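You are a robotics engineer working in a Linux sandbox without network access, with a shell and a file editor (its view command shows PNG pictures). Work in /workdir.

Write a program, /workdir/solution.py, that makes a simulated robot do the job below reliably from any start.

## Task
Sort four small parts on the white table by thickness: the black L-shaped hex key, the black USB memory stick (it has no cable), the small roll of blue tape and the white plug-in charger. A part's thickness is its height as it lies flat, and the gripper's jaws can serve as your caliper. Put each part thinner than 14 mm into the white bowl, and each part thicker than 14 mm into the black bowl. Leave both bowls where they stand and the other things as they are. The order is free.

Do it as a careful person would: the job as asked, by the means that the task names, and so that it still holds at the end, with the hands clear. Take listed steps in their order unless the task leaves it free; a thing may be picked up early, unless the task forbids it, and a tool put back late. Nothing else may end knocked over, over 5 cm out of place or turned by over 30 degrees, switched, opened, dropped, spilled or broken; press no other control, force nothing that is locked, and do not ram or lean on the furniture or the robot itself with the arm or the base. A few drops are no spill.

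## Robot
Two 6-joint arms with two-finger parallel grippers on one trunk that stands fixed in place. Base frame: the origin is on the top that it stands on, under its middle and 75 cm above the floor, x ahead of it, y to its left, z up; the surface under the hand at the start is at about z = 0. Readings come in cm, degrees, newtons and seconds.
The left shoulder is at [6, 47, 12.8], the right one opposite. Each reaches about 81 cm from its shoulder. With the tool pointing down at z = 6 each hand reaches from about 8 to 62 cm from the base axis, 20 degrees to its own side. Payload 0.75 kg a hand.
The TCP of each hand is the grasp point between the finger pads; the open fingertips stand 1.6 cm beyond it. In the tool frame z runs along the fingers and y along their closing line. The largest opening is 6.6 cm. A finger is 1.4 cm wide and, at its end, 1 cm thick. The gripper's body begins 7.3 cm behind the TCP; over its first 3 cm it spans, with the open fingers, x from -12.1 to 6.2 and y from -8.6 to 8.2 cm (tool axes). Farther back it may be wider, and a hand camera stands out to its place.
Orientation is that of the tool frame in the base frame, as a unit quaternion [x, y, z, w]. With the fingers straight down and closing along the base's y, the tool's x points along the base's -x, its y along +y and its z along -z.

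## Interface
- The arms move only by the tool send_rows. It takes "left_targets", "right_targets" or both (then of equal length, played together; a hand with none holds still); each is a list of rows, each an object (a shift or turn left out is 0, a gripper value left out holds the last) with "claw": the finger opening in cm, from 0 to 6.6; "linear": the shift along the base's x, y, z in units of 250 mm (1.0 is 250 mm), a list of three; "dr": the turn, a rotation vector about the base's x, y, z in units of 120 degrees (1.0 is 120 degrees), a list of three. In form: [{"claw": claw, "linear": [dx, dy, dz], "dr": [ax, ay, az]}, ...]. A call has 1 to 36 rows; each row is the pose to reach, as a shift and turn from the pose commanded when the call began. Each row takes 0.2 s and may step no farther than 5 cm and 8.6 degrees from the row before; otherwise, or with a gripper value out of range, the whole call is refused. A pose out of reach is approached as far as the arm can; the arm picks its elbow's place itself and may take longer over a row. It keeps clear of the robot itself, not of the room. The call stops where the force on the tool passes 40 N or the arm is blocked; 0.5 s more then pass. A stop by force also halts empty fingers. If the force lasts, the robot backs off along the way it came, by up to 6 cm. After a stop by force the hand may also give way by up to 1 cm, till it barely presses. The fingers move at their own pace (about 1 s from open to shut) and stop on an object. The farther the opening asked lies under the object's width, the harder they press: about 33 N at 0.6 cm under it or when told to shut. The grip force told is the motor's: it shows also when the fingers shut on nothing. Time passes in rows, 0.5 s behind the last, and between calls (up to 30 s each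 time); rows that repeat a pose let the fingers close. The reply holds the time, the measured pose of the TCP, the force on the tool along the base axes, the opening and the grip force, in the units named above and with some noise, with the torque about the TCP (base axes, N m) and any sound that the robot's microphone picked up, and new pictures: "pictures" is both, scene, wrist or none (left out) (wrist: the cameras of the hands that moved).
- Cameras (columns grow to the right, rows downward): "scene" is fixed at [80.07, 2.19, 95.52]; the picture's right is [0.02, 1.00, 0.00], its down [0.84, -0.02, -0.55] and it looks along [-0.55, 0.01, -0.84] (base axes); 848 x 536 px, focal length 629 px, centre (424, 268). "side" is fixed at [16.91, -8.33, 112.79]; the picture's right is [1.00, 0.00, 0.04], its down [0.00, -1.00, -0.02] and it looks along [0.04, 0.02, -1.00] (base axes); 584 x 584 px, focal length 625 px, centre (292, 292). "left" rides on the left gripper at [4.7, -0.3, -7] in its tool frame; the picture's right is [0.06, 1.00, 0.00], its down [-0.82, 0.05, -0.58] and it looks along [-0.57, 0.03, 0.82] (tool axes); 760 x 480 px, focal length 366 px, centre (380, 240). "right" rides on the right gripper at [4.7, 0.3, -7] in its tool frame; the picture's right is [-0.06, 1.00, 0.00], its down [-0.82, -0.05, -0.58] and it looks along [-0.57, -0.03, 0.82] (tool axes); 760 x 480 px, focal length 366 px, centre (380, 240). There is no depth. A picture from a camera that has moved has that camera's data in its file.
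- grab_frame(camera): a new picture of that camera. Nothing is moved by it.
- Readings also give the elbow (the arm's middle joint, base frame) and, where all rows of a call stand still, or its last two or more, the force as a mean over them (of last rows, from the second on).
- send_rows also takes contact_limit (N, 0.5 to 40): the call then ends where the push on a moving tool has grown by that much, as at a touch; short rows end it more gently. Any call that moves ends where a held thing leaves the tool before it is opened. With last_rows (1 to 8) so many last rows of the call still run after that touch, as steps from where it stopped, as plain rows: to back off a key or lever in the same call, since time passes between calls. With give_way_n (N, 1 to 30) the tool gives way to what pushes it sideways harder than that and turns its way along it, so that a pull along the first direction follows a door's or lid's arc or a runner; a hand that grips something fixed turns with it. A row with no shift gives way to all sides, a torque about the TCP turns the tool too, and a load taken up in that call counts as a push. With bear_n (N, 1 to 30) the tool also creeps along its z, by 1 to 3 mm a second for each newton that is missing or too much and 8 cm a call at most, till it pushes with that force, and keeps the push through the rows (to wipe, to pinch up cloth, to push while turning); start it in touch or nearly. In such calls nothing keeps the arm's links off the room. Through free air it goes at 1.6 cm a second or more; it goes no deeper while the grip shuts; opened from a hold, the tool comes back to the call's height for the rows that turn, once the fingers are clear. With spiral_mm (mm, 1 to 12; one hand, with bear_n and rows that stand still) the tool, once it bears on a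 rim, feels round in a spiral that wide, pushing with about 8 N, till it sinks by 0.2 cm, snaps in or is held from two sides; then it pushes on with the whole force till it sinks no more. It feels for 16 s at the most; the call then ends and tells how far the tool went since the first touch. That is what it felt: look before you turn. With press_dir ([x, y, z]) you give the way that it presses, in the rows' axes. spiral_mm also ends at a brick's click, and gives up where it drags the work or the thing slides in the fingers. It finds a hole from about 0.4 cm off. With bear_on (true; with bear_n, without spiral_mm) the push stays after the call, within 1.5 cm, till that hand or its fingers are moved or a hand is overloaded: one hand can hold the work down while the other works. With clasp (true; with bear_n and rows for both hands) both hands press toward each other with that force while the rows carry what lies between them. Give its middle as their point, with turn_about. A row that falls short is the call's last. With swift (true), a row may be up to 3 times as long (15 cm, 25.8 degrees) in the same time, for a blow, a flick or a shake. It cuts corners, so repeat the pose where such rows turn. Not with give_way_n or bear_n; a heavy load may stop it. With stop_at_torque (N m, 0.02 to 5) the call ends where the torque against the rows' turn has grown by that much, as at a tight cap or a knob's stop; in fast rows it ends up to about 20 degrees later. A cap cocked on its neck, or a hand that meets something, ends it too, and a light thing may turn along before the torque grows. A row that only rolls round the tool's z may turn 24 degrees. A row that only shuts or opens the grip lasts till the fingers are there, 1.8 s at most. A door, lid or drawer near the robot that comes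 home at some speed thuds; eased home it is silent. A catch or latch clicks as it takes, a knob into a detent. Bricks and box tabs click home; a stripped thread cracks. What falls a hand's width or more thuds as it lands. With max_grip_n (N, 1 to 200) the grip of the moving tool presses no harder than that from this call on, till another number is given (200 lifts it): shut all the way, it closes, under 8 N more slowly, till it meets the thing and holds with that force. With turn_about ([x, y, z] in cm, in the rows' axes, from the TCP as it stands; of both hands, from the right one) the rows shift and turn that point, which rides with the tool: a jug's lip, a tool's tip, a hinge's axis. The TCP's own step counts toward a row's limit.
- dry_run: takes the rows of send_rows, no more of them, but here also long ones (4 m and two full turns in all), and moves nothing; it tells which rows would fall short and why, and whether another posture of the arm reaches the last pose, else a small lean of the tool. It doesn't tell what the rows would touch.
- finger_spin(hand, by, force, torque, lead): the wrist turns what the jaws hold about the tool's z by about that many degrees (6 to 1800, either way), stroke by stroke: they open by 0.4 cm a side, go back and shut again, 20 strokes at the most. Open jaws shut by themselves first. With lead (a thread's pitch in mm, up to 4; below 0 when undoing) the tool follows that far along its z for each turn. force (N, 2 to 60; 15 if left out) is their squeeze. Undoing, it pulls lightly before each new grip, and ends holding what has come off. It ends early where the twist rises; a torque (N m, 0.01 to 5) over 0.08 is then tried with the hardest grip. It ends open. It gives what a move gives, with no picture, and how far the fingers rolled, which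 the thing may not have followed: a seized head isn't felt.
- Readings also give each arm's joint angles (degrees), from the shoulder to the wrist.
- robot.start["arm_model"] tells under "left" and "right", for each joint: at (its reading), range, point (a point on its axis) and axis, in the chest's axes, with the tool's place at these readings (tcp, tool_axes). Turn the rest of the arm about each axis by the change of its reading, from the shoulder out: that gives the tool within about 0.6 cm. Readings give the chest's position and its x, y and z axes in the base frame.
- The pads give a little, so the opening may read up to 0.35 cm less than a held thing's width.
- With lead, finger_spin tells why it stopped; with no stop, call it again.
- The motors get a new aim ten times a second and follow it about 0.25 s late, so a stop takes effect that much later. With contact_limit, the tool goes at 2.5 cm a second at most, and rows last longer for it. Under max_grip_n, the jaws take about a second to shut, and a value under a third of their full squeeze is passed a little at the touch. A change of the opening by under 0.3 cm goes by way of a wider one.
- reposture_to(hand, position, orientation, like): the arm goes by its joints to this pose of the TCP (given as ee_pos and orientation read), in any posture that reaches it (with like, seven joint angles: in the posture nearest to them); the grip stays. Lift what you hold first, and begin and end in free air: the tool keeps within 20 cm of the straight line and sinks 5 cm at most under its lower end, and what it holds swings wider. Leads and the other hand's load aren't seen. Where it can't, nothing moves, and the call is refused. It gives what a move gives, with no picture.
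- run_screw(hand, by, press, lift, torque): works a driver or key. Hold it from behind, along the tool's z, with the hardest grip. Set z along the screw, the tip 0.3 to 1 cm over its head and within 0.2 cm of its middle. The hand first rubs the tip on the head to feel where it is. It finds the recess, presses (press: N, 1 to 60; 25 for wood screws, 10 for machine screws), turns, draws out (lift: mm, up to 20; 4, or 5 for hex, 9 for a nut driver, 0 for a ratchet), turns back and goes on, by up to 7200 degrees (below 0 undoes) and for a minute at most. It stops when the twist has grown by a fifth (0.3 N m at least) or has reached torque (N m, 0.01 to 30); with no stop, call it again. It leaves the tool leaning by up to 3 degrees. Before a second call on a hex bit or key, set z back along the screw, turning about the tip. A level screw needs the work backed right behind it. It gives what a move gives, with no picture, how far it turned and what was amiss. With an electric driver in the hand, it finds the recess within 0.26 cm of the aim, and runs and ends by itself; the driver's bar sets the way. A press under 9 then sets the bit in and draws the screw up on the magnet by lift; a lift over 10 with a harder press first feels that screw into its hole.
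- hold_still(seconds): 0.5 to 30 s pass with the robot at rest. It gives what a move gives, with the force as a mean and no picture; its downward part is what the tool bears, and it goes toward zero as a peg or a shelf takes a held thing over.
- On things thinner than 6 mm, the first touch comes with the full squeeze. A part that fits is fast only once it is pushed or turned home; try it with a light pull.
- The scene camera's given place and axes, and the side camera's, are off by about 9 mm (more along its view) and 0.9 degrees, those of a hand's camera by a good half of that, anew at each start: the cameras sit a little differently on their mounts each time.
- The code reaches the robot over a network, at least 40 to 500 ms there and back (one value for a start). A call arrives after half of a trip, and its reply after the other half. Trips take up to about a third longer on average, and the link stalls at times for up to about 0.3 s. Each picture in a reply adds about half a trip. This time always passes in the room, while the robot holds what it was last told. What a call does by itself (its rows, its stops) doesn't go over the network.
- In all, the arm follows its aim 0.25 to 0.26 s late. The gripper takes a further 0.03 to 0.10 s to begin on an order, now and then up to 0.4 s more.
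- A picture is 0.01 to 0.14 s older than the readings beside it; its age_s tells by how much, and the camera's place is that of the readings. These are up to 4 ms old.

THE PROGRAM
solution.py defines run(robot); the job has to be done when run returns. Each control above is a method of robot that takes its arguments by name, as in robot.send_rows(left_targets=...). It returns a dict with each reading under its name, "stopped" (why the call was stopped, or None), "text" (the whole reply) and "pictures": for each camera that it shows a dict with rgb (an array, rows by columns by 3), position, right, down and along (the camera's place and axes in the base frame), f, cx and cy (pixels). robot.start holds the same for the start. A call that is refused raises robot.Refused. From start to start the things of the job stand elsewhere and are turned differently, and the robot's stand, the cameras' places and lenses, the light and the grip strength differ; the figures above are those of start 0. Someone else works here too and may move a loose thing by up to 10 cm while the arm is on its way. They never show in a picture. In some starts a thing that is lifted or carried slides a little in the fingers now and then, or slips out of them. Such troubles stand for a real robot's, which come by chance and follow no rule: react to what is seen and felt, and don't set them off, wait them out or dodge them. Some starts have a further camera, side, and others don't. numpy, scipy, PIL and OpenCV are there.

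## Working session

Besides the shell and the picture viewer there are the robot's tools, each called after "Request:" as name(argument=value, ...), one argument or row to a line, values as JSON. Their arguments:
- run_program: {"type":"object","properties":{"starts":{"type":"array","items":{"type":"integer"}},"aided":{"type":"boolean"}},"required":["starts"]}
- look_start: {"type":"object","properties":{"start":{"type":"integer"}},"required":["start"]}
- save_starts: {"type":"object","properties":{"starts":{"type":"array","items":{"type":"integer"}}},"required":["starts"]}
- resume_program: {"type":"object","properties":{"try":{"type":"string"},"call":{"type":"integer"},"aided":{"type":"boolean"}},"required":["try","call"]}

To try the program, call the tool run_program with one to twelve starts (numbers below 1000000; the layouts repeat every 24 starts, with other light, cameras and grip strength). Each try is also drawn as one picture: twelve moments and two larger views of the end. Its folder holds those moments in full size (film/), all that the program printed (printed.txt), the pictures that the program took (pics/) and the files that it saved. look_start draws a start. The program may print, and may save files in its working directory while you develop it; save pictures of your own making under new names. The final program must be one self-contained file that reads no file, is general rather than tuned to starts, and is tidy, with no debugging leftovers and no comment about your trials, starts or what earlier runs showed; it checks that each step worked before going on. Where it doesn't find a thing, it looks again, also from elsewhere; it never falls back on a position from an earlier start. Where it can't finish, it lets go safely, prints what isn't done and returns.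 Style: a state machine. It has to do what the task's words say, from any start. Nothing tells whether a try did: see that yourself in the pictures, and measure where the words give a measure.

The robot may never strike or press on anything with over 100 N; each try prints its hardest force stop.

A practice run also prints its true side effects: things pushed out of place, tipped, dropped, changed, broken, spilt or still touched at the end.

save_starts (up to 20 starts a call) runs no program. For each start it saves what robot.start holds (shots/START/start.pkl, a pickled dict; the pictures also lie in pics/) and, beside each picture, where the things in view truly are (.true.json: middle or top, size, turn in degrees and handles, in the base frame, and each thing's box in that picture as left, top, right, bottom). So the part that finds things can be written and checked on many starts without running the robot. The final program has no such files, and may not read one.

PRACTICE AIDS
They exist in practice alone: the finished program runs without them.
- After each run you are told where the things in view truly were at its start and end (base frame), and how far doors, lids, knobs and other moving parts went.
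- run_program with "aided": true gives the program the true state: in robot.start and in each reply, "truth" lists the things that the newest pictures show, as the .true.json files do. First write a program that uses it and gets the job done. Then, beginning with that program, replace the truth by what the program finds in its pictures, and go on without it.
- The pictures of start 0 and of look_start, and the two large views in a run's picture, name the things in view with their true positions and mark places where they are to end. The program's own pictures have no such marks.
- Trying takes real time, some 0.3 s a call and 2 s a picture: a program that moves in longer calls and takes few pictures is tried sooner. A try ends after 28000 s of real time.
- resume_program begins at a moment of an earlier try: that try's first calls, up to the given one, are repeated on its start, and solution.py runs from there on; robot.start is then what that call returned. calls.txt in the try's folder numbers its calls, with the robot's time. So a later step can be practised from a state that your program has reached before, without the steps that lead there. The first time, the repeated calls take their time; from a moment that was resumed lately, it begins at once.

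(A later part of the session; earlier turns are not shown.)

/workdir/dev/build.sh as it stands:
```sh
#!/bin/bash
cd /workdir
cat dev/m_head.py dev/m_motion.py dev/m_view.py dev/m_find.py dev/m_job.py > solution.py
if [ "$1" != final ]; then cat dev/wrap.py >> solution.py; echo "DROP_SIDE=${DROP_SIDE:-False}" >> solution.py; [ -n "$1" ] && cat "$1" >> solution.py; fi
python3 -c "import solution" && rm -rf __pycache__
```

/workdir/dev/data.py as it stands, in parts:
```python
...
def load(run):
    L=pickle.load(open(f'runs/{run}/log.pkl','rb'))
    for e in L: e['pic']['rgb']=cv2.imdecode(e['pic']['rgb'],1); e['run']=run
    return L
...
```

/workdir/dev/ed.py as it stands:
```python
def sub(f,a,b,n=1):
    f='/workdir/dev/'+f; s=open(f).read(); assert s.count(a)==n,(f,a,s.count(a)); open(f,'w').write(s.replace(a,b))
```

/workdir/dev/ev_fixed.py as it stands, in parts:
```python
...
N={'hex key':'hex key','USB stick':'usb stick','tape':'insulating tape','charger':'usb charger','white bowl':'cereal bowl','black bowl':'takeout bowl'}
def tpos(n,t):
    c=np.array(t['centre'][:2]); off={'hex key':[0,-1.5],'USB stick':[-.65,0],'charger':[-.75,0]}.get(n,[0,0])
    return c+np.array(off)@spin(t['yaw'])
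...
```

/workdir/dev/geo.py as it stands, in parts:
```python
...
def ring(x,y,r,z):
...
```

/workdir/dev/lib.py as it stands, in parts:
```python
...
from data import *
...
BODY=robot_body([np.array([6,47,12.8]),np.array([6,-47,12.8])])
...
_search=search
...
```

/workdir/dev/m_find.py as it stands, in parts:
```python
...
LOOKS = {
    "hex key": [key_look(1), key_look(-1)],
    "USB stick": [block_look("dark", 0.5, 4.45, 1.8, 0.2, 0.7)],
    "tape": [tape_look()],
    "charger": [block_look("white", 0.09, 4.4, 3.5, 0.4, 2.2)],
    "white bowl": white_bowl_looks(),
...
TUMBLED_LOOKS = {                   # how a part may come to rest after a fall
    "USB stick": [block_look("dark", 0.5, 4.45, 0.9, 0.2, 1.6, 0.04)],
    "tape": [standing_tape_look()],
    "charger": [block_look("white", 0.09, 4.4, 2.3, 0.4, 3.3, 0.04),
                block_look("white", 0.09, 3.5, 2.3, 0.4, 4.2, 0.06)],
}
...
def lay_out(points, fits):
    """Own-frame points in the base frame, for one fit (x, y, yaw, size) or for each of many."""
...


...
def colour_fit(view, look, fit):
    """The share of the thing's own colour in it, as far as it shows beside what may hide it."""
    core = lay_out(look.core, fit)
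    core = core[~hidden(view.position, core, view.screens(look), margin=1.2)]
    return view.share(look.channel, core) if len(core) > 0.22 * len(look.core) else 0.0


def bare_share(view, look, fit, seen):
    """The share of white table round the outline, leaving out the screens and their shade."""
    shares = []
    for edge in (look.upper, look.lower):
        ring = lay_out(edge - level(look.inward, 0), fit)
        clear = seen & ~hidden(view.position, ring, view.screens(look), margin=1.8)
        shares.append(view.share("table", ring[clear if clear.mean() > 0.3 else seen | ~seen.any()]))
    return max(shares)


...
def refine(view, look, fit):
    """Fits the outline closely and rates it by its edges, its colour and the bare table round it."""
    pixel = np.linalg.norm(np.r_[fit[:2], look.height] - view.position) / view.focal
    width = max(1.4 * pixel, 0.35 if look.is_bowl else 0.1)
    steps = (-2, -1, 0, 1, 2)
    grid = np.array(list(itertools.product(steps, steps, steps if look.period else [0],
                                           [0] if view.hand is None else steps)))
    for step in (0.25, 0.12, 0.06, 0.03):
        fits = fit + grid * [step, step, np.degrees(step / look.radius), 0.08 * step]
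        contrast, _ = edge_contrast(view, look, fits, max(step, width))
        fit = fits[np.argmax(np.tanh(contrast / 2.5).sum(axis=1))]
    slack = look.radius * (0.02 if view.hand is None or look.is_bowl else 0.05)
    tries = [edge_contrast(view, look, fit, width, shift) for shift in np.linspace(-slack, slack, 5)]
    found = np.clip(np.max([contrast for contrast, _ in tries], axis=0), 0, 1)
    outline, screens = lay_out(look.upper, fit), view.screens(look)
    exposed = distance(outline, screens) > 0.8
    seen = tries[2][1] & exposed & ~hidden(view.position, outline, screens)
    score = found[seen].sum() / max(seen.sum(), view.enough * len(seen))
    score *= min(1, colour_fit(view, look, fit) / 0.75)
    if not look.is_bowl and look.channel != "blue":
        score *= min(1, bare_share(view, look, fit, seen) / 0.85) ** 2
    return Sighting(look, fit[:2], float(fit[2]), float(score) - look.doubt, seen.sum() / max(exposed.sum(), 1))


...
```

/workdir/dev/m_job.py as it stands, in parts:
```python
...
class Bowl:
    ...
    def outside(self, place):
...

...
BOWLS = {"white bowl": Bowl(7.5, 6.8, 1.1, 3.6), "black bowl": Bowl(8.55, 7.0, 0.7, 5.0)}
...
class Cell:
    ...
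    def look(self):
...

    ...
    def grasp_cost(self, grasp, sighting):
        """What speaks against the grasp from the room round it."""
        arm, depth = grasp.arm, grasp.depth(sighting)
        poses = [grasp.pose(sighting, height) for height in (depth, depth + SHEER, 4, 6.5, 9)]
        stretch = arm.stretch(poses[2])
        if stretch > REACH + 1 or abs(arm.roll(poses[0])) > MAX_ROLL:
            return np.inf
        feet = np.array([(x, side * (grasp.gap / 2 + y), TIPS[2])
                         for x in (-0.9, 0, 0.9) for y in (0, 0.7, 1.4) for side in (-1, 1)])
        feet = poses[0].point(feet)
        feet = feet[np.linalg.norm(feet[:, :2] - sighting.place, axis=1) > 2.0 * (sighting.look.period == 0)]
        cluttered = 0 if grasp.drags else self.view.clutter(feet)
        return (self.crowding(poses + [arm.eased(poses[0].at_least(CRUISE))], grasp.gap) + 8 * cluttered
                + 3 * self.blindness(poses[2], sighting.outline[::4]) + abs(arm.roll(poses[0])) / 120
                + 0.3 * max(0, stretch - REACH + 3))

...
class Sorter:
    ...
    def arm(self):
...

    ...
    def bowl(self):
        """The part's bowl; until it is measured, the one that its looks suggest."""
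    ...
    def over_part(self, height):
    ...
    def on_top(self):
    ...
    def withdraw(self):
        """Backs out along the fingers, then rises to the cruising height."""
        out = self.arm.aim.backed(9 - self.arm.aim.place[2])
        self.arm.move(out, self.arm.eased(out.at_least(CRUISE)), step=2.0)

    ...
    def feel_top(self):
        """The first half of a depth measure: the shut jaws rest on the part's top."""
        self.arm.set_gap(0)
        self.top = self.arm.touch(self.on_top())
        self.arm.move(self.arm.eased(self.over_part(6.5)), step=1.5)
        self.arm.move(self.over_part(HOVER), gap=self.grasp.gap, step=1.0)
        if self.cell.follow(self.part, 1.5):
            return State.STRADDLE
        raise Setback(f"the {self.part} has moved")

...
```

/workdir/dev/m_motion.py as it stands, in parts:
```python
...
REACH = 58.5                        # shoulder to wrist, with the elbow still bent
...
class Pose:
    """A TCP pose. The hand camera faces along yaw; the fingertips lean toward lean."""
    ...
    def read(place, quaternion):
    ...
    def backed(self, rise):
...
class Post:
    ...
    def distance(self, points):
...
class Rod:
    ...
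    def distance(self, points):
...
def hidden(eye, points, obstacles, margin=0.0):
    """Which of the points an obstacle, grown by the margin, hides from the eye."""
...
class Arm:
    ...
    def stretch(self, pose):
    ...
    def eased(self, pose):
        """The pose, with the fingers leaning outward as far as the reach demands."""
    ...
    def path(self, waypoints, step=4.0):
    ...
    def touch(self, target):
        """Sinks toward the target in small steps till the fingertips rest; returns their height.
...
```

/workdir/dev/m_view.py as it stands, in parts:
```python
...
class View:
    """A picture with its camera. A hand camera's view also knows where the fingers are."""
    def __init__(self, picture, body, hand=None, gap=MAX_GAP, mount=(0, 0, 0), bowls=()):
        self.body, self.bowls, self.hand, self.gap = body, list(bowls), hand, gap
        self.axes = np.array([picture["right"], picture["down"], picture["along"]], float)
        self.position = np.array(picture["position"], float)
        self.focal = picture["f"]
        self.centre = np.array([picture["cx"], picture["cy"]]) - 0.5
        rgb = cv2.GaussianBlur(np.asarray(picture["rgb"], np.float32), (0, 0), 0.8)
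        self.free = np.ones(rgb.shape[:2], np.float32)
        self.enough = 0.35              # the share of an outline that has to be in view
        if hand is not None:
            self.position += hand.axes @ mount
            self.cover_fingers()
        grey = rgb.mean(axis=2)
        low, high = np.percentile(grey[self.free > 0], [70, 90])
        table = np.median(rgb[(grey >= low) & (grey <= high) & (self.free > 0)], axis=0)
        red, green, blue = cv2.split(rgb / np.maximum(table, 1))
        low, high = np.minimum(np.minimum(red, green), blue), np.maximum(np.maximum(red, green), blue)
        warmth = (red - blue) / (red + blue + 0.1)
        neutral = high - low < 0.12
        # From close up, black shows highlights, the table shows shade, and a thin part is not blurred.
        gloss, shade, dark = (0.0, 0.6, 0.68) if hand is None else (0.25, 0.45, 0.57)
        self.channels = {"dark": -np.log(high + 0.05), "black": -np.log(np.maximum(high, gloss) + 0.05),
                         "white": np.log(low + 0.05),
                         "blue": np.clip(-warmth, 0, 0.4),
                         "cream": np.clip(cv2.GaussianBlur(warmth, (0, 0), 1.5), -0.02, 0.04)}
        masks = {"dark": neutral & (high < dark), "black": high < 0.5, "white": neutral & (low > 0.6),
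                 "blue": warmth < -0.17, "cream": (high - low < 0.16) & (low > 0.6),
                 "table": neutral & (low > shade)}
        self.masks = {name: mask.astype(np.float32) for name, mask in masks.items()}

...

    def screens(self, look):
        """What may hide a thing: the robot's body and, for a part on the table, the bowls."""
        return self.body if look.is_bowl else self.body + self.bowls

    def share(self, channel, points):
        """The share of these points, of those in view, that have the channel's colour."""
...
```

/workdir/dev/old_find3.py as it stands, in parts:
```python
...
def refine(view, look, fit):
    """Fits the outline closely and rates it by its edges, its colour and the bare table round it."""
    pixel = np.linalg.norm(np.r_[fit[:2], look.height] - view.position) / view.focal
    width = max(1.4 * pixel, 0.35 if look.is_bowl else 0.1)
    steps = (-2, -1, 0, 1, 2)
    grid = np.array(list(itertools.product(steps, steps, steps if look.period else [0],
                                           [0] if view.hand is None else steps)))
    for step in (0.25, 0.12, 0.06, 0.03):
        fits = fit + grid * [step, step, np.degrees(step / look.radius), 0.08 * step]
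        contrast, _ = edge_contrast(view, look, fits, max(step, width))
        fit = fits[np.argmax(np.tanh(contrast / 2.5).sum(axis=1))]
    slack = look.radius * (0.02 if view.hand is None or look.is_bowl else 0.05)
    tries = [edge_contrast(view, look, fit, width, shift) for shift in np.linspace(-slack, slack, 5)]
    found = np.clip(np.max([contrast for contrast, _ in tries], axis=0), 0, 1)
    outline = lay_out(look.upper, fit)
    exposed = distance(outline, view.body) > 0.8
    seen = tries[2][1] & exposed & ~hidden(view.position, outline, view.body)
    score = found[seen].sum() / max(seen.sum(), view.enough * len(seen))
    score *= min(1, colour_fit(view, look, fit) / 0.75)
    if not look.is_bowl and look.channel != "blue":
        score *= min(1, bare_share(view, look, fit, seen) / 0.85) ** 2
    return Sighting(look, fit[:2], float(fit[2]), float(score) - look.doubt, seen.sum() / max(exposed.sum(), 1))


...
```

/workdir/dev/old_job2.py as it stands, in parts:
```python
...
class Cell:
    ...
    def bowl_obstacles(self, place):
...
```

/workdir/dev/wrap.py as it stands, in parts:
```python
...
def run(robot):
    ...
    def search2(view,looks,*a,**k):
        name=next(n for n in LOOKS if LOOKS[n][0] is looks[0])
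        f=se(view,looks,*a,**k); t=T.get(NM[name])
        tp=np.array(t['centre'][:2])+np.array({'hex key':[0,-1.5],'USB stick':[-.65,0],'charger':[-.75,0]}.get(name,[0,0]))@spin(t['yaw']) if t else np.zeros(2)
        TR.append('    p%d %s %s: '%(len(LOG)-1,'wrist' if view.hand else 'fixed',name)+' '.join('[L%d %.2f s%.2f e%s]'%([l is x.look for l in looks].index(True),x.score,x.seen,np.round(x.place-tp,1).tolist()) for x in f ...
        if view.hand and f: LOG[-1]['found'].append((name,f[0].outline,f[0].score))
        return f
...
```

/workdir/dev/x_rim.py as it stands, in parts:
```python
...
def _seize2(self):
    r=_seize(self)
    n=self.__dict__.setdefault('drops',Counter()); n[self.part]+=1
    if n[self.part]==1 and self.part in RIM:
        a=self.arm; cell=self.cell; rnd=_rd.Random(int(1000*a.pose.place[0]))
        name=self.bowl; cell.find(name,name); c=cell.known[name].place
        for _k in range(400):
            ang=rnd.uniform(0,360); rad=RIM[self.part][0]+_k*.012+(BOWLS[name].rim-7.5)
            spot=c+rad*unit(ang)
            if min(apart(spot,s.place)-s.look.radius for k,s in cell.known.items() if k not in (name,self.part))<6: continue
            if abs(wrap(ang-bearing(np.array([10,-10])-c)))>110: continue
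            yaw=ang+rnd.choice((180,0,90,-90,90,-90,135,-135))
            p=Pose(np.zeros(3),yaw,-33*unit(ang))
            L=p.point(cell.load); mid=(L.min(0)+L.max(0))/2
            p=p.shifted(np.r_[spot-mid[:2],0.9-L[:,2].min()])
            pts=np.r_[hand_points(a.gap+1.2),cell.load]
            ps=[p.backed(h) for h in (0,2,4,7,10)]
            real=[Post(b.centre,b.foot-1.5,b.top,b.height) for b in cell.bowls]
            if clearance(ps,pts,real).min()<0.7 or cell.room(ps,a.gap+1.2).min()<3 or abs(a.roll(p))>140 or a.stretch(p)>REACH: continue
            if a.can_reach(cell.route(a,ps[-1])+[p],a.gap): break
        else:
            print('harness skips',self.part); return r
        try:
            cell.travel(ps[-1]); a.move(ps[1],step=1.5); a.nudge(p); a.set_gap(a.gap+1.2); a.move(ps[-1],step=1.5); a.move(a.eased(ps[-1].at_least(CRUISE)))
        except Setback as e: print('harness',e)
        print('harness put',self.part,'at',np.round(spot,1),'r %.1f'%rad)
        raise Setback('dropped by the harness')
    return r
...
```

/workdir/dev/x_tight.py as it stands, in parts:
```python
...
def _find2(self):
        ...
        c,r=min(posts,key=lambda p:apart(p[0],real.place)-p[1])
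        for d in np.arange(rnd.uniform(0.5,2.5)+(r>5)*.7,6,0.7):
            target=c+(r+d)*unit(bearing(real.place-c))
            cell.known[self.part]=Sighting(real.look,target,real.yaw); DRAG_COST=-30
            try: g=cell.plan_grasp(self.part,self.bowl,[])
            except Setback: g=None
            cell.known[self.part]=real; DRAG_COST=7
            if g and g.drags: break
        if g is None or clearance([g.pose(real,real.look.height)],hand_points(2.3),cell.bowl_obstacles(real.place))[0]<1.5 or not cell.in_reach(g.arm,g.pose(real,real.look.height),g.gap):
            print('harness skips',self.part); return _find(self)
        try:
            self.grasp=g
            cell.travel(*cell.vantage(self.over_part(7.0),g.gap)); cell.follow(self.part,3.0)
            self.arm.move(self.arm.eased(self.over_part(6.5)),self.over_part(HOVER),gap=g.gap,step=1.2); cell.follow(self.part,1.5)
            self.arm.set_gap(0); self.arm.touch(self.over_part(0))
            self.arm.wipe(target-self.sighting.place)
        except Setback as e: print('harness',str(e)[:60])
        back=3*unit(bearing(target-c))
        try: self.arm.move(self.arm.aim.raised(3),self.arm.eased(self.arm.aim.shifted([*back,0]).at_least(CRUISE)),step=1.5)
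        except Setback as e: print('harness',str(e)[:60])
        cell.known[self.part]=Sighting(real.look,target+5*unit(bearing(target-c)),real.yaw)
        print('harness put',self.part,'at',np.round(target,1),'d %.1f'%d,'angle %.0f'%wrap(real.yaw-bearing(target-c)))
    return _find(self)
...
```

```bash
cd /workdir; awk '/dropped by/{f++} f>2' runs/029_start123/trace.txt | grep -v dry| cut -c1-130 | head -70; OMP_NUM_THREADS=1 python3 dev/show.py 029_start123 43,44,45,46,47,48
```

```text
  SETBACK dropped by the harness
RECOVER hex key #315 t415
      #316 t416 r [30.79, -14.03, 14.85] g0.01 F[-4.0, -8.0, -7.0] 
      #317 t417 r [30.76, -14.05, 14.96] g2.44 F[-4.0, -9.0, -6.0] 
      #318 t418 r [30.77, -14.03, 14.99] g2.44 F[-4.0, -8.0, -6.0] 
CONFIRM hex key #318 t418
      #320 t421 r [33.06, -31.5, 15.52] g6.57 F[12.0, 7.0, 3.0] 
    p44 wrist white bowl: [L1 0.92 s0.81 e[0.6, 0.4]] [L0 0.91 s0.79 e[0.8, 0.5]]
    p44 inbowl dark 7.2
CHOOSE hex key #321 t421
FIND hex key #321 t421
      #323 t424 r [28.18, -17.59, 15.9] g6.57 F[-8.0, -12.0, -5.0] 
    p45 wrist hex key: [L0 0.86 s0.91 e[0.7, 1.0]] [L1 0.81 s0.95 e[-2.3, -4.5]]
      #326 t430 r [32.16, -18.43, 15.87] g6.57 F[-11.0, -12.0, -5.0] 
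    p46 wrist hex key: [L0 0.97 s1.00 e[0.7, 0.7]] [L1 0.90 s1.00 e[-2.3, -4.8]]
    p46 wrist white bowl: [L1 0.96 s0.73 e[0.7, 0.5]] [L1 0.96 s0.73 e[0.7, 0.5]]
APPROACH hex key #327 t430
      #329 t438 r [40.55, -18.71, 8.38] g6.57 F[-16.0, -13.0, -1.0] 
    p47 track dark: [0.86 s0.89 d[-0.1, 0.0]]
    p47 wrist hex key: [L1 0.87 s0.90 e[-1.7, -5.0]] [L0 0.86 s0.89 e[0.5, 0.7]]
      #331 t441 r [40.01, -19.62, 3.28] g2.04 F[15.0, 11.0, 2.0] 
    p48 track dark: [1.00 s0.42 d[-0.2, -0.1]]
    p48 wrist hex key: [L0 0.85 s0.68 e[6.0, -2.2]] [L0 0.87 s0.52 e[0.5, 0.7]]
    grasp right pt[-3.5, 0.0] roll-21 tilt(-35, -9) gap2.0 cost2.4
STRADDLE hex key #332 t441
      #333 t444 r [39.2, -20.06, 1.85] g2.04 F[21.0, 16.0, -4.0] 
      #334 t445 r [39.18, -20.06, 1.63] g2.04 F[12.0, 8.0, -5.0] 
      #335 t446 r [39.22, -20.02, 1.59] g2.04 F[14.0, 10.0, -2.0] 
      #336 t447 r [39.25, -19.98, 1.51] g2.04 F[12.0, 9.0, -0.0] 
      #337 t448 r [39.29, -19.93, 1.43] g2.04 F[13.0, 8.0, -1.0] 
      #338 t449 r [39.3, -19.92, 1.39] g2.00 F[15.0, 11.0, 5.0] 
      #339 t450 r [39.3, -19.91, 1.38] g2.00 F[14.0, 9.0, 8.0] 
      #340 t451 r [39.3, -19.9, 1.37] g1.99 F[15.0, 11.0, 12.0] 
      #341 t452 r [39.3, -19.9, 1.36] g1.98 F[14.0, 10.0, 14.0] 
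      #342 t454 r [39.3, -19.9, 1.36] g1.98 F[11.0, 8.0, 12.0] 
      #343 t455 r [39.3, -19.91, 1.37] g1.99 F[8.0, 5.0, 10.0] 
      #344 t456 r [39.3, -19.91, 1.38] g2.01 F[7.0, 4.0, 7.0] 
      #345 t457 r [39.3, -19.92, 1.38] g2.02 F[5.0, 2.0, 5.0] 
      #346 t458 r [39.3, -19.92, 1.39] g2.03 F[2.0, 1.0, 2.0] 
SEIZE hex key #346 t458
      #347 t459 r [39.31, -19.88, 1.35] g0.00 F[9.0, 6.0, 1.0] 
  SETBACK the jaws stopped at 0 mm on the hex key
RECOVER hex key #347 t459
      #348 t461 r [43.02, -17.33, 6.81] g0.00 F[-12.0, -10.0, -3.0] stopped in row 6 (right hand): the force on the tool passed it
  SETBACK a move ended early: stopped in row 6 (right hand): the force on the tool passed its limit at 40 N (the readings are from
RECOVER hex key #348 t461
      #349 t463 r [43.42, -17.0, 7.24] g0.00 F[18.0, 14.0, 4.0] stopped in row 2 (right hand): the force on the tool passed its li
  SETBACK a move ended early: stopped in row 2 (right hand): the force on the tool passed its limit at 40 N (the readings are from
RECOVER hex key #349 t463
      #350 t464 r [43.95, -16.56, 7.95] g0.00 F[16.0, 12.0, 4.0] stopped in row 2 (right hand): the force on the tool passed its l
  SETBACK a move ended early: stopped in row 2 (right hand): the force on the tool passed its limit at 40 N (the readings are from
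RECOVER hex key #350 t464
      #351 t465 r [44.44, -16.18, 8.2] g0.00 F[-4.0, -4.0, -3.0] stopped in row 2 (right hand): the force on the tool passed its l
  SETBACK a move ended early: stopped in row 2 (right hand): the force on the tool passed its limit at 40 N (the readings are from
FINISH hex key #351 t465
      #352 t467 r [44.65, -15.9, 15.31] g0.00 F[26.0, 21.0, 8.0] 
      #353 t470 r [30.52, -46.83, 29.11] g6.61 F[11.0, 0.0, 7.0] 
```

View /workdir/dev/m0.jpg

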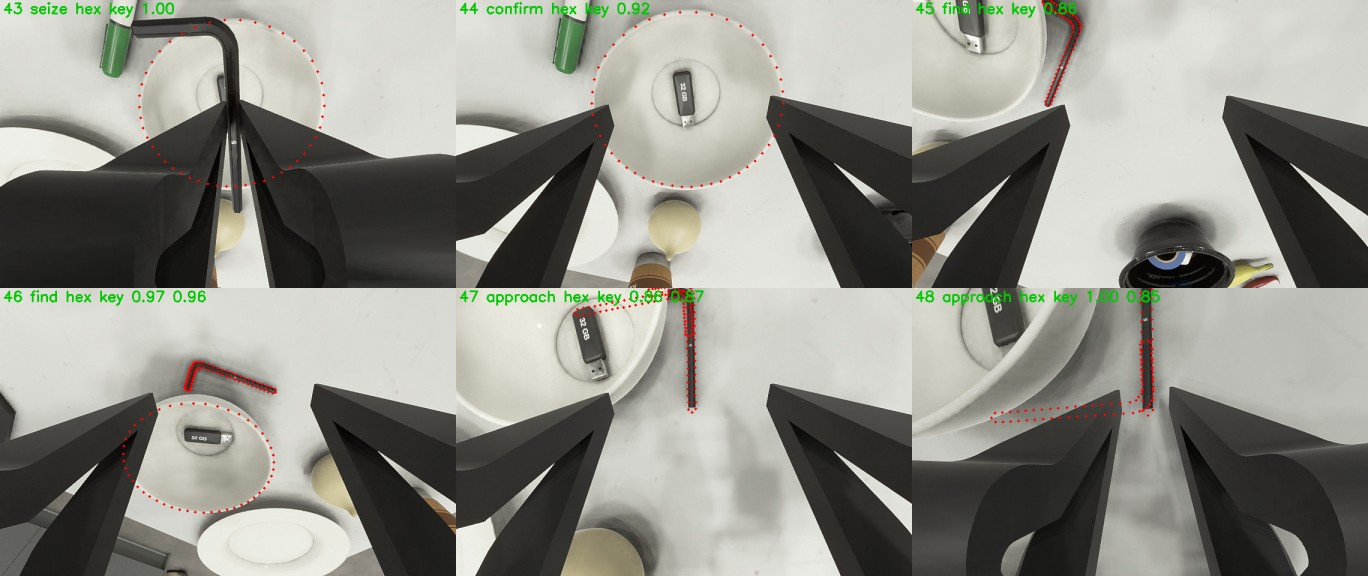

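```bash
cd /workdir; awk '/dropped by/{f++} f>2' runs/029_start120/trace.txt | grep -v '^      #'| cut -c1-130 | head -42; echo; awk '/dropped by/{f++} f>1' runs/029_start122/trace.txt | grep -v '^      #'| cut -c1-130 | head -48
```

```text
  SETBACK dropped by the harness
RECOVER hex key #314 t358
CONFIRM hex key #317 t361
    p43 wrist white bowl: [L1 1.00 s0.69 e[0.1, 0.7]] [L0 0.91 s0.68 e[0.1, 0.7]]
    p43 inbowl dark 6.9
CHOOSE hex key #321 t367
FIND hex key #321 t367
    p44 wrist hex key: [L0 0.94 s0.86 e[-0.6, 0.6]] [L1 0.89 s1.00 e[-3.1, -5.3]]
    p45 wrist hex key: [L0 0.93 s1.00 e[-0.3, 0.7]] [L0 0.74 s1.00 e[1.2, -3.2]]
    p45 wrist white bowl: [L1 0.92 s0.73 e[-1.0, 1.0]] [L0 0.88 s0.74 e[-0.5, 0.7]]
    p45 wrist black bowl: [L0 0.33 s0.40 e[-2.4, -1.9]] [L0 0.23 s0.50 e[-3.9, -3.3]]
APPROACH hex key #327 t375
    p46 track dark: [0.00 s0.98 d[-0.3, -0.3]]
    p46 wrist hex key: [L1 0.85 s0.30 e[-13.2, -3.9]] [L1 0.85 s0.30 e[-12.3, -3.7]]
  SETBACK the hex key is no longer in sight
RECOVER hex key #331 t386
CHOOSE hex key #333 t390
FIND hex key #333 t390
    p47 wrist hex key: [L0 0.94 s1.00 e[-0.3, 0.7]] [L1 0.86 s1.00 e[-3.0, -4.9]]
    p47 wrist white bowl: [L1 0.90 s0.69 e[-1.1, 1.0]] [L0 0.88 s0.71 e[-0.5, 0.7]]
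    p47 wrist black bowl: 
APPROACH hex key #337 t396
    p48 track dark: [0.00 s0.36 d[0.1, -0.1]]
    p48 wrist hex key: 
  SETBACK the hex key is no longer in sight
RECOVER hex key #340 t405
CHOOSE hex key #342 t408
FIND hex key #342 t408
    p49 wrist hex key: [L0 0.91 s1.00 e[-0.5, 0.6]] [L1 0.75 s1.00 e[-3.0, -4.8]]
    p49 wrist white bowl: [L1 0.91 s0.69 e[-1.1, 1.0]] [L0 0.90 s0.71 e[-0.5, 0.7]]
    p49 wrist black bowl: 
APPROACH hex key #345 t412
    p50 track dark: [0.90 s1.00 d[0.0, 0.6]]
    p50 wrist hex key: [L0 0.90 s1.00 e[-0.5, 1.2]] [L0 0.81 s1.00 e[0.7, -3.2]]
    p51 track dark: [0.76 s0.82 d[0.3, 0.1]]
    p51 wrist hex key: [L1 0.92 s0.76 e[1.2, -3.0]] [L0 0.86 s0.49 e[4.7, -1.5]]
    p51 wrist white bowl: [L0 0.56 s0.56 e[3.0, -4.5]] [L0 0.63 s0.31 e[-8.2, 4.6]]
    p51 wrist black bowl: 
    p52 track dark: [0.00 s0.24 d[0.9, -0.4]]
    p52 wrist hex key: [L1 0.01 s0.19 e[10.9, 5.0]] [L1 0.01 s0.25 e[11.1, 3.9]]
  SETBACK the hex key is no longer in sight
RECOVER hex key #356 t437

  SETBACK dropped by the harness
RECOVER USB stick #188 t239
CONFIRM USB stick #191 t242
    p27 wrist white bowl: [L1 1.00 s0.81 e[-0.7, -1.2]] [L0 0.82 s0.80 e[-0.5, -1.1]]
    p27 inbowl dark 0.0
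CHOOSE USB stick #194 t247
FIND USB stick #194 t247
    p28 wrist USB stick: [L1 0.44 s1.00 e[12.2, 18.8]] [L0 0.20 s0.74 e[11.0, 14.2]]
    p30 fixed USB stick: [L1 0.70 s1.00 e[-13.9, 43.9]] [L1 0.63 s1.00 e[-13.2, -8.8]]
    p30 fixed USB stick: [L1 0.61 s1.00 e[-12.0, -7.8]] [L1 0.48 s1.00 e[-12.0, -12.6]]
    p31 wrist USB stick: [L1 0.42 s1.00 e[-13.3, -10.2]] [L0 0.31 s1.00 e[-20.1, 2.7]]
    p32 wrist USB stick: 
    p33 wrist USB stick: [L1 0.21 s1.00 e[10.5, 8.2]] [L0 0.17 s1.00 e[12.0, 9.2]]
    p34 wrist USB stick: [L1 0.43 s1.00 e[20.9, -35.5]] [L1 0.40 s1.00 e[21.8, -37.4]]
    p35 wrist USB stick: 
    p36 wrist USB stick: [L0 0.92 s1.00 e[-1.2, -1.4]] [L1 0.51 s1.00 e[-2.8, -2.4]]
    p36 wrist white bowl: [L1 0.95 s0.69 e[-1.9, -1.3]] [L0 0.71 s0.72 e[-1.0, -1.2]]
APPROACH USB stick #220 t294
    p37 track dark: [0.00 s1.00 d[0.3, -0.1]]
    p37 wrist USB stick: [L1 0.73 s1.00 e[-1.8, -1.2]] [L1 0.72 s0.74 e[-12.8, -14.0]]
  SETBACK the USB stick is no longer in sight
RECOVER USB stick #223 t300
CHOOSE USB stick #225 t303
FIND USB stick #225 t303
    p38 wrist USB stick: [L1 0.73 s0.74 e[-13.9, -13.3]] [L0 0.76 s0.50 e[-14.9, -13.4]]
    p39 wrist USB stick: [L0 0.40 s1.00 e[-22.4, 2.5]] [L1 0.37 s1.00 e[-12.9, -10.7]]
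    p41 fixed USB stick: [L1 0.69 s1.00 e[-14.0, 43.9]] [L1 0.63 s1.00 e[-13.2, -8.8]]
    p41 fixed USB stick: [L1 0.61 s1.00 e[-12.0, -7.8]] [L1 0.48 s1.00 e[-12.0, -12.6]]
    p42 wrist USB stick: [L0 0.45 s1.00 e[-17.2, 5.5]] [L1 0.44 s1.00 e[-13.3, -10.2]]
    p43 wrist USB stick: 
    p44 wrist USB stick: [L1 0.44 s1.00 e[20.9, -35.2]] [L1 0.42 s1.00 e[20.4, -32.9]]
    p45 wrist USB stick: 
    p46 wrist USB stick: [L0 1.00 s1.00 e[-1.2, -1.6]]
    p46 wrist white bowl: [L1 0.92 s0.73 e[-2.0, -1.4]] [L0 0.74 s0.74 e[-1.5, -1.5]]
APPROACH USB stick #251 t347
    p47 track dark: [0.00 s0.80 d[0.1, 0.4]]
    p47 wrist USB stick: [L1 0.41 s1.00 e[-12.5, -8.3]] [L0 0.26 s1.00 e[-13.9, -9.0]]
  SETBACK the USB stick is no longer in sight
RECOVER USB stick #255 t357
CHOOSE USB stick #257 t360
FIND hex key #257 t360
    p48 wrist hex key: [L0 1.00 s1.00 e[-0.5, -1.8]] [L0 0.78 s0.57 e[2.3, -10.9]]
    p48 wrist white bowl: [L1 0.97 s0.40 e[-1.6, -3.4]] [L0 0.81 s0.34 e[-0.8, -2.9]]
APPROACH hex key #260 t364
    p49 track dark: [1.00 s1.00 d[0.6, 0.1]]
    p50 track dark: [1.00 s1.00 d[0.3, 0.3]]
    grasp right pt[1, 0] roll3 tilt(0, 0) gap2.8 cost0.5
STRADDLE hex key #265 t369
```

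```bash
cd /workdir; OMP_NUM_THREADS=1 python3 dev/show.py 029_start120 45,46,48,50,51,52; cp dev/m0.jpg /tmp/a.jpg; OMP_NUM_THREADS=1 python3 dev/show.py 029_start122 36,37,47; python3 -c "
import cv2,numpy as np
cv2.imwrite('dev/m0.jpg',np.vstack([cv2.imread('/tmp/a.jpg'),cv2.imread('dev/m0.jpg')]))"
```

```text
(no output)
```

View /workdir/dev/m0.jpg

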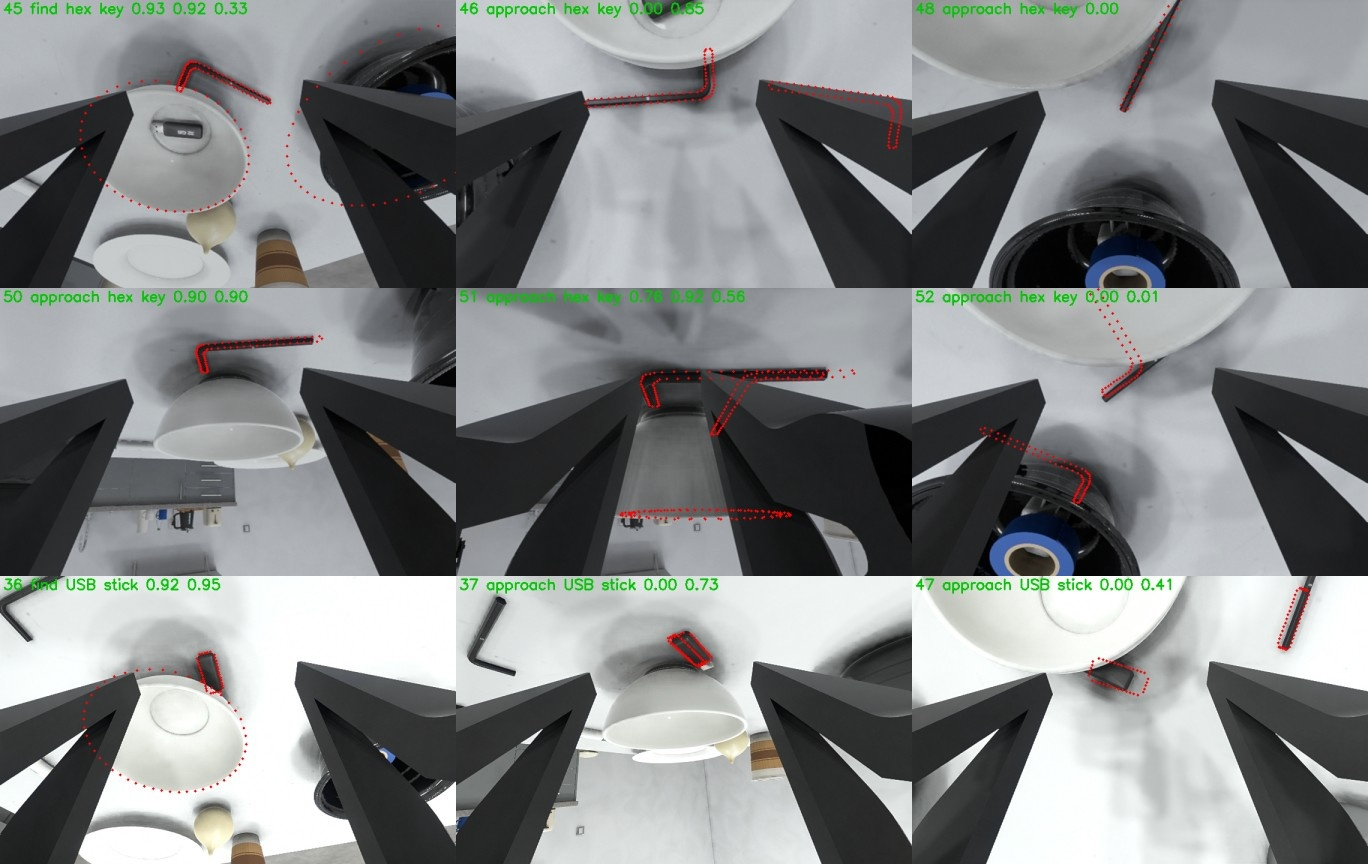

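```bash
cd /workdir/dev; python3 - <<'EOF'
from ed import sub
sub('m_view.py','''    def screens(self, look):
        """What may hide a thing: the robot's body and, for a part on the table, the bowls."""
        return self.body if look.is_bowl else self.body + self.bowls
''','''    def hides(self, look, points, margin=0.0):
        """Which of a thing's points lie behind the body, grown by the margin, or for a part behind a bowl."""
        return (hidden(self.position, points, self.body, margin)
                | hidden(self.position, points, [] if look.is_bowl else self.bowls))
''')
sub('m_find.py','hidden(view.position, core, view.screens(look), margin=1.2)','view.hides(look, core, margin=1.2)')
sub('m_find.py','hidden(view.position, ring, view.screens(look), margin=1.8)','view.hides(look, ring, margin=1.8)')
sub('m_find.py',"leaving out the screens and their shade.","leaving out the bowls, the body and its shade.")
sub('m_find.py','''    outline, screens = lay_out(look.upper, fit), view.screens(look)
    exposed = distance(outline, screens) > 0.8
    seen = tries[2][1] & exposed & ~hidden(view.position, outline, screens)''','''    outline = lay_out(look.upper, fit)
    exposed = distance(outline, view.body) > 0.8
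    seen = tries[2][1] & exposed & ~view.hides(look, outline)''')
sub('m_job.py','''        out = self.arm.aim.backed(9 - self.arm.aim.place[2])
''','''        out = self.arm.eased(self.arm.aim.backed(9 - self.arm.aim.place[2]))
''')
sub('m_job.py','stretch = arm.stretch(poses[2])','stretch = max(arm.stretch(pose) for pose in poses[:3])')
sub('m_job.py','0.3 * max(0, stretch - REACH + 3))','0.3 * max(0, arm.stretch(poses[3]) - REACH + 3))')
EOF
cd ..; cat > /tmp/t5.py <<'EOF'
import sys; sys.path.insert(0,'dev')
from lib import *
import lib
from ev_fixed import N,tpos
for run,name,ids in(('029_start120','hex key',range(44,58)),('029_start122','USB stick',(35,36,37,38,45,46,47)),('026_start122','charger',range(11,17))):
  L=load(run)
  for i in ids:
    e=L[i]
    if e['cam'] not in('left','right'): continue
    bowls=[BOWLS[n].outside(np.array(e['truth'][N[n]]['centre'][:2])+([-1,-1.2] if run=='029_start122' else [-.4,.7] if '120' in run else [0,-.5])) for n in BOWLS]
    v=View(e['pic'],BODY,Pose.read(*e['pose']),e['gap'],e['mount'],bowls)
    t=e['truth'][N[name]]; tp=tpos(name,t); looks=LOOKS[name]+TUMBLED_LOOKS.get(name,[])
    f=lib._search(v,looks,tp,(12,12))
    print(run,i,e['tag'],' '.join('[L%d %.2f s%.2f e%s]'%([l is x.look for l in looks].index(True),x.score,x.seen,np.round(x.place-tp,1).tolist()) for x in f[:3]))
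EOF
OMP_NUM_THREADS=1 python3 /tmp/t5.py
```

```text
029_start120 44 find [L0 0.93 s0.78 e[-0.5, 0.7]] [L1 0.85 s0.60 e[-3.1, -5.2]] [L0 0.77 s0.55 e[1.6, -3.1]]
029_start120 45 find [L0 0.86 s0.93 e[-0.3, 0.7]] [L1 0.68 s0.61 e[-2.8, -5.1]] [L1 0.66 s0.60 e[0.7, -3.7]]
029_start120 46 approach [L0 0.89 s0.85 e[-0.6, 0.4]] [L1 0.77 s0.58 e[-3.1, -5.0]] [L1 0.71 s0.57 e[0.7, -3.6]]
029_start120 47 find [L0 0.93 s0.93 e[-0.3, 0.7]] [L1 0.71 s0.61 e[-2.8, -5.1]] [L1 0.66 s0.64 e[1.1, -3.2]]
029_start120 48 approach [L1 0.93 s0.48 e[2.2, -3.4]] [L1 0.90 s0.48 e[2.5, -3.3]] [L0 0.89 s0.39 e[0.5, 0.9]]
029_start120 49 find [L0 0.92 s0.93 e[-0.3, 0.7]] [L1 0.70 s0.61 e[-3.0, -4.8]] [L1 0.66 s0.60 e[0.6, -3.8]]
029_start120 50 approach [L0 0.65 s1.00 e[-0.6, 1.2]] [L1 0.62 s0.69 e[2.0, 6.7]] [L0 0.61 s0.67 e[5.2, -1.5]]
029_start120 51 approach [L1 0.94 s0.45 e[1.1, -2.7]] [L0 0.86 s0.48 e[4.7, -1.7]] [L1 0.76 s0.63 e[-0.8, 1.3]]
029_start120 52 approach [L1 0.98 s0.42 e[2.6, -2.9]] [L0 0.71 s0.52 e[6.1, -1.8]] [L1 0.33 s0.57 e[-0.1, 1.0]]
029_start120 53 find [L0 0.89 s0.78 e[-0.2, 0.8]] [L1 0.71 s0.63 e[1.1, -3.3]] [L1 0.63 s0.67 e[2.4, -3.0]]
029_start120 54 approach [L1 0.68 s0.66 e[1.7, -3.1]] [L0 0.64 s1.00 e[-0.5, 1.2]] [L1 0.62 s0.69 e[2.1, 6.7]]
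029_start120 55 approach [L1 0.93 s0.43 e[1.2, -3.1]] [L0 0.88 s0.51 e[4.8, -1.8]] [L1 0.80 s0.58 e[-1.2, 0.9]]
029_start120 56 approach [L1 1.00 s0.39 e[2.5, -3.3]] [L0 0.71 s0.51 e[6.0, -1.7]] [L0 0.49 s0.34 e[2.0, 1.4]]
029_start122 35 find 
029_start122 36 find [L0 0.84 s0.75 e[-1.1, -1.5]] [L1 0.40 s0.74 e[-1.5, -2.4]] [L1 0.38 s0.74 e[-2.8, -2.2]]
029_start122 37 approach [L0 0.95 s0.69 e[-0.8, -1.6]] [L1 0.80 s0.80 e[-1.8, -1.2]] [L1 0.44 s1.00 e[8.8, 9.3]]
029_start122 38 find [L0 0.94 s0.69 e[-0.9, -1.5]] [L1 0.39 s0.80 e[-1.6, -2.3]] [L1 0.36 s0.85 e[-0.5, -1.3]]
029_start122 45 find [L0 0.95 s0.72 e[-1.1, -1.5]] [L1 0.37 s0.93 e[-0.5, -1.2]] [L1 0.29 s0.93 e[-3.3, -1.3]]
029_start122 46 find [L0 0.90 s0.69 e[-1.1, -1.7]] [L1 0.53 s0.78 e[-1.0, -1.4]] [L0 0.34 s0.83 e[-4.1, -7.2]]
029_start122 47 approach [L0 0.30 s0.50 e[-0.4, -1.3]] [L1 0.07 s0.67 e[-2.3, -0.8]] [L1 0.04 s0.70 e[-1.0, 0.3]]
026_start122 11 find [L2 0.92 s1.00 e[-1.4, 1.3]] [L0 0.65 s1.00 e[-0.0, -0.5]] [L1 0.58 s1.00 e[-1.3, 0.1]]
026_start122 12 approach [L1 0.93 s1.00 e[-0.1, 0.0]] [L2 0.90 s1.00 e[-1.6, 0.6]] [L1 0.63 s1.00 e[-1.5, -0.4]]
026_start122 13 approach [L2 0.91 s1.00 e[-1.6, 0.8]] [L1 0.75 s1.00 e[-0.9, 0.5]] [L0 0.66 s0.93 e[0.1, -0.3]]
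026_start122 14 find [L2 0.88 s1.00 e[-0.7, 0.1]] [L0 0.71 s1.00 e[-0.0, -0.4]] [L1 0.71 s1.00 e[-0.0, 0.3]]
026_start122 15 approach [L2 0.94 s1.00 e[-0.7, 0.3]] [L1 0.68 s1.00 e[0.1, 0.4]] [L0 0.66 s1.00 e[-0.0, -0.3]]
026_start122 16 approach [L1 0.94 s0.84 e[-0.1, 0.5]] [L2 0.90 s0.94 e[-0.7, 0.7]] [L2 0.63 s0.75 e[1.1, 3.7]]
```

```bash
cd /workdir/dev; python3 - <<'EOF'
from ed import sub
sub('m_view.py','''        gloss, shade, dark = (0.0, 0.6, 0.68) if hand is None else (0.25, 0.45, 0.57)''','''        gloss, shade, deep_shade, dark = (0.0, 0.6, 0.6, 0.68) if hand is None else (0.25, 0.45, 0.28, 0.57)''')
sub('m_view.py','''"table": neutral & (low > shade)}''','''"table": neutral & (low > shade), "grey": neutral & (low > deep_shade)}''')
sub('m_find.py','''    shares = []
''','''    shares, bare = [], "table" if look.channel == "dark" else "grey"
''')
sub('m_find.py','view.share("table", ring[','view.share(bare, ring[')
sub('x_tight.py','cell.bowl_obstacles(real.place)','cell.bowls')
sub('x_tight.py','self.arm.touch(self.over_part(0))','self.arm.touch(self.on_top())')
EOF
cd ..; OMP_NUM_THREADS=1 python3 /tmp/t5.py | tail -6; dev/build.sh dev/x_rim.py
```

```text
026_start122 11 find [L2 0.92 s1.00 e[-1.4, 1.3]] [L0 0.85 s1.00 e[-0.0, -0.5]] [L1 0.69 s1.00 e[-0.2, 0.5]]
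026_start122 12 approach [L0 0.97 s1.00 e[0.1, -0.4]] [L1 0.93 s1.00 e[-0.1, 0.0]] [L2 0.90 s1.00 e[-1.6, 0.6]]
026_start122 13 approach [L0 0.99 s0.93 e[0.1, -0.3]] [L2 0.91 s1.00 e[-1.6, 0.8]] [L1 0.75 s1.00 e[-0.9, 0.5]]
026_start122 14 find [L0 1.00 s1.00 e[-0.0, -0.4]] [L2 0.88 s1.00 e[-0.7, 0.1]] [L1 0.90 s0.50 e[-2.9, -12.2]]
026_start122 15 approach [L0 1.00 s1.00 e[-0.0, -0.3]] [L2 0.94 s1.00 e[-0.7, 0.3]] [L1 0.75 s0.55 e[-3.9, -6.2]]
026_start122 16 approach [L0 0.98 s0.88 e[-0.0, -0.2]] [L1 0.94 s0.84 e[-0.1, 0.5]] [L2 0.90 s0.94 e[-0.7, 0.7]]
```

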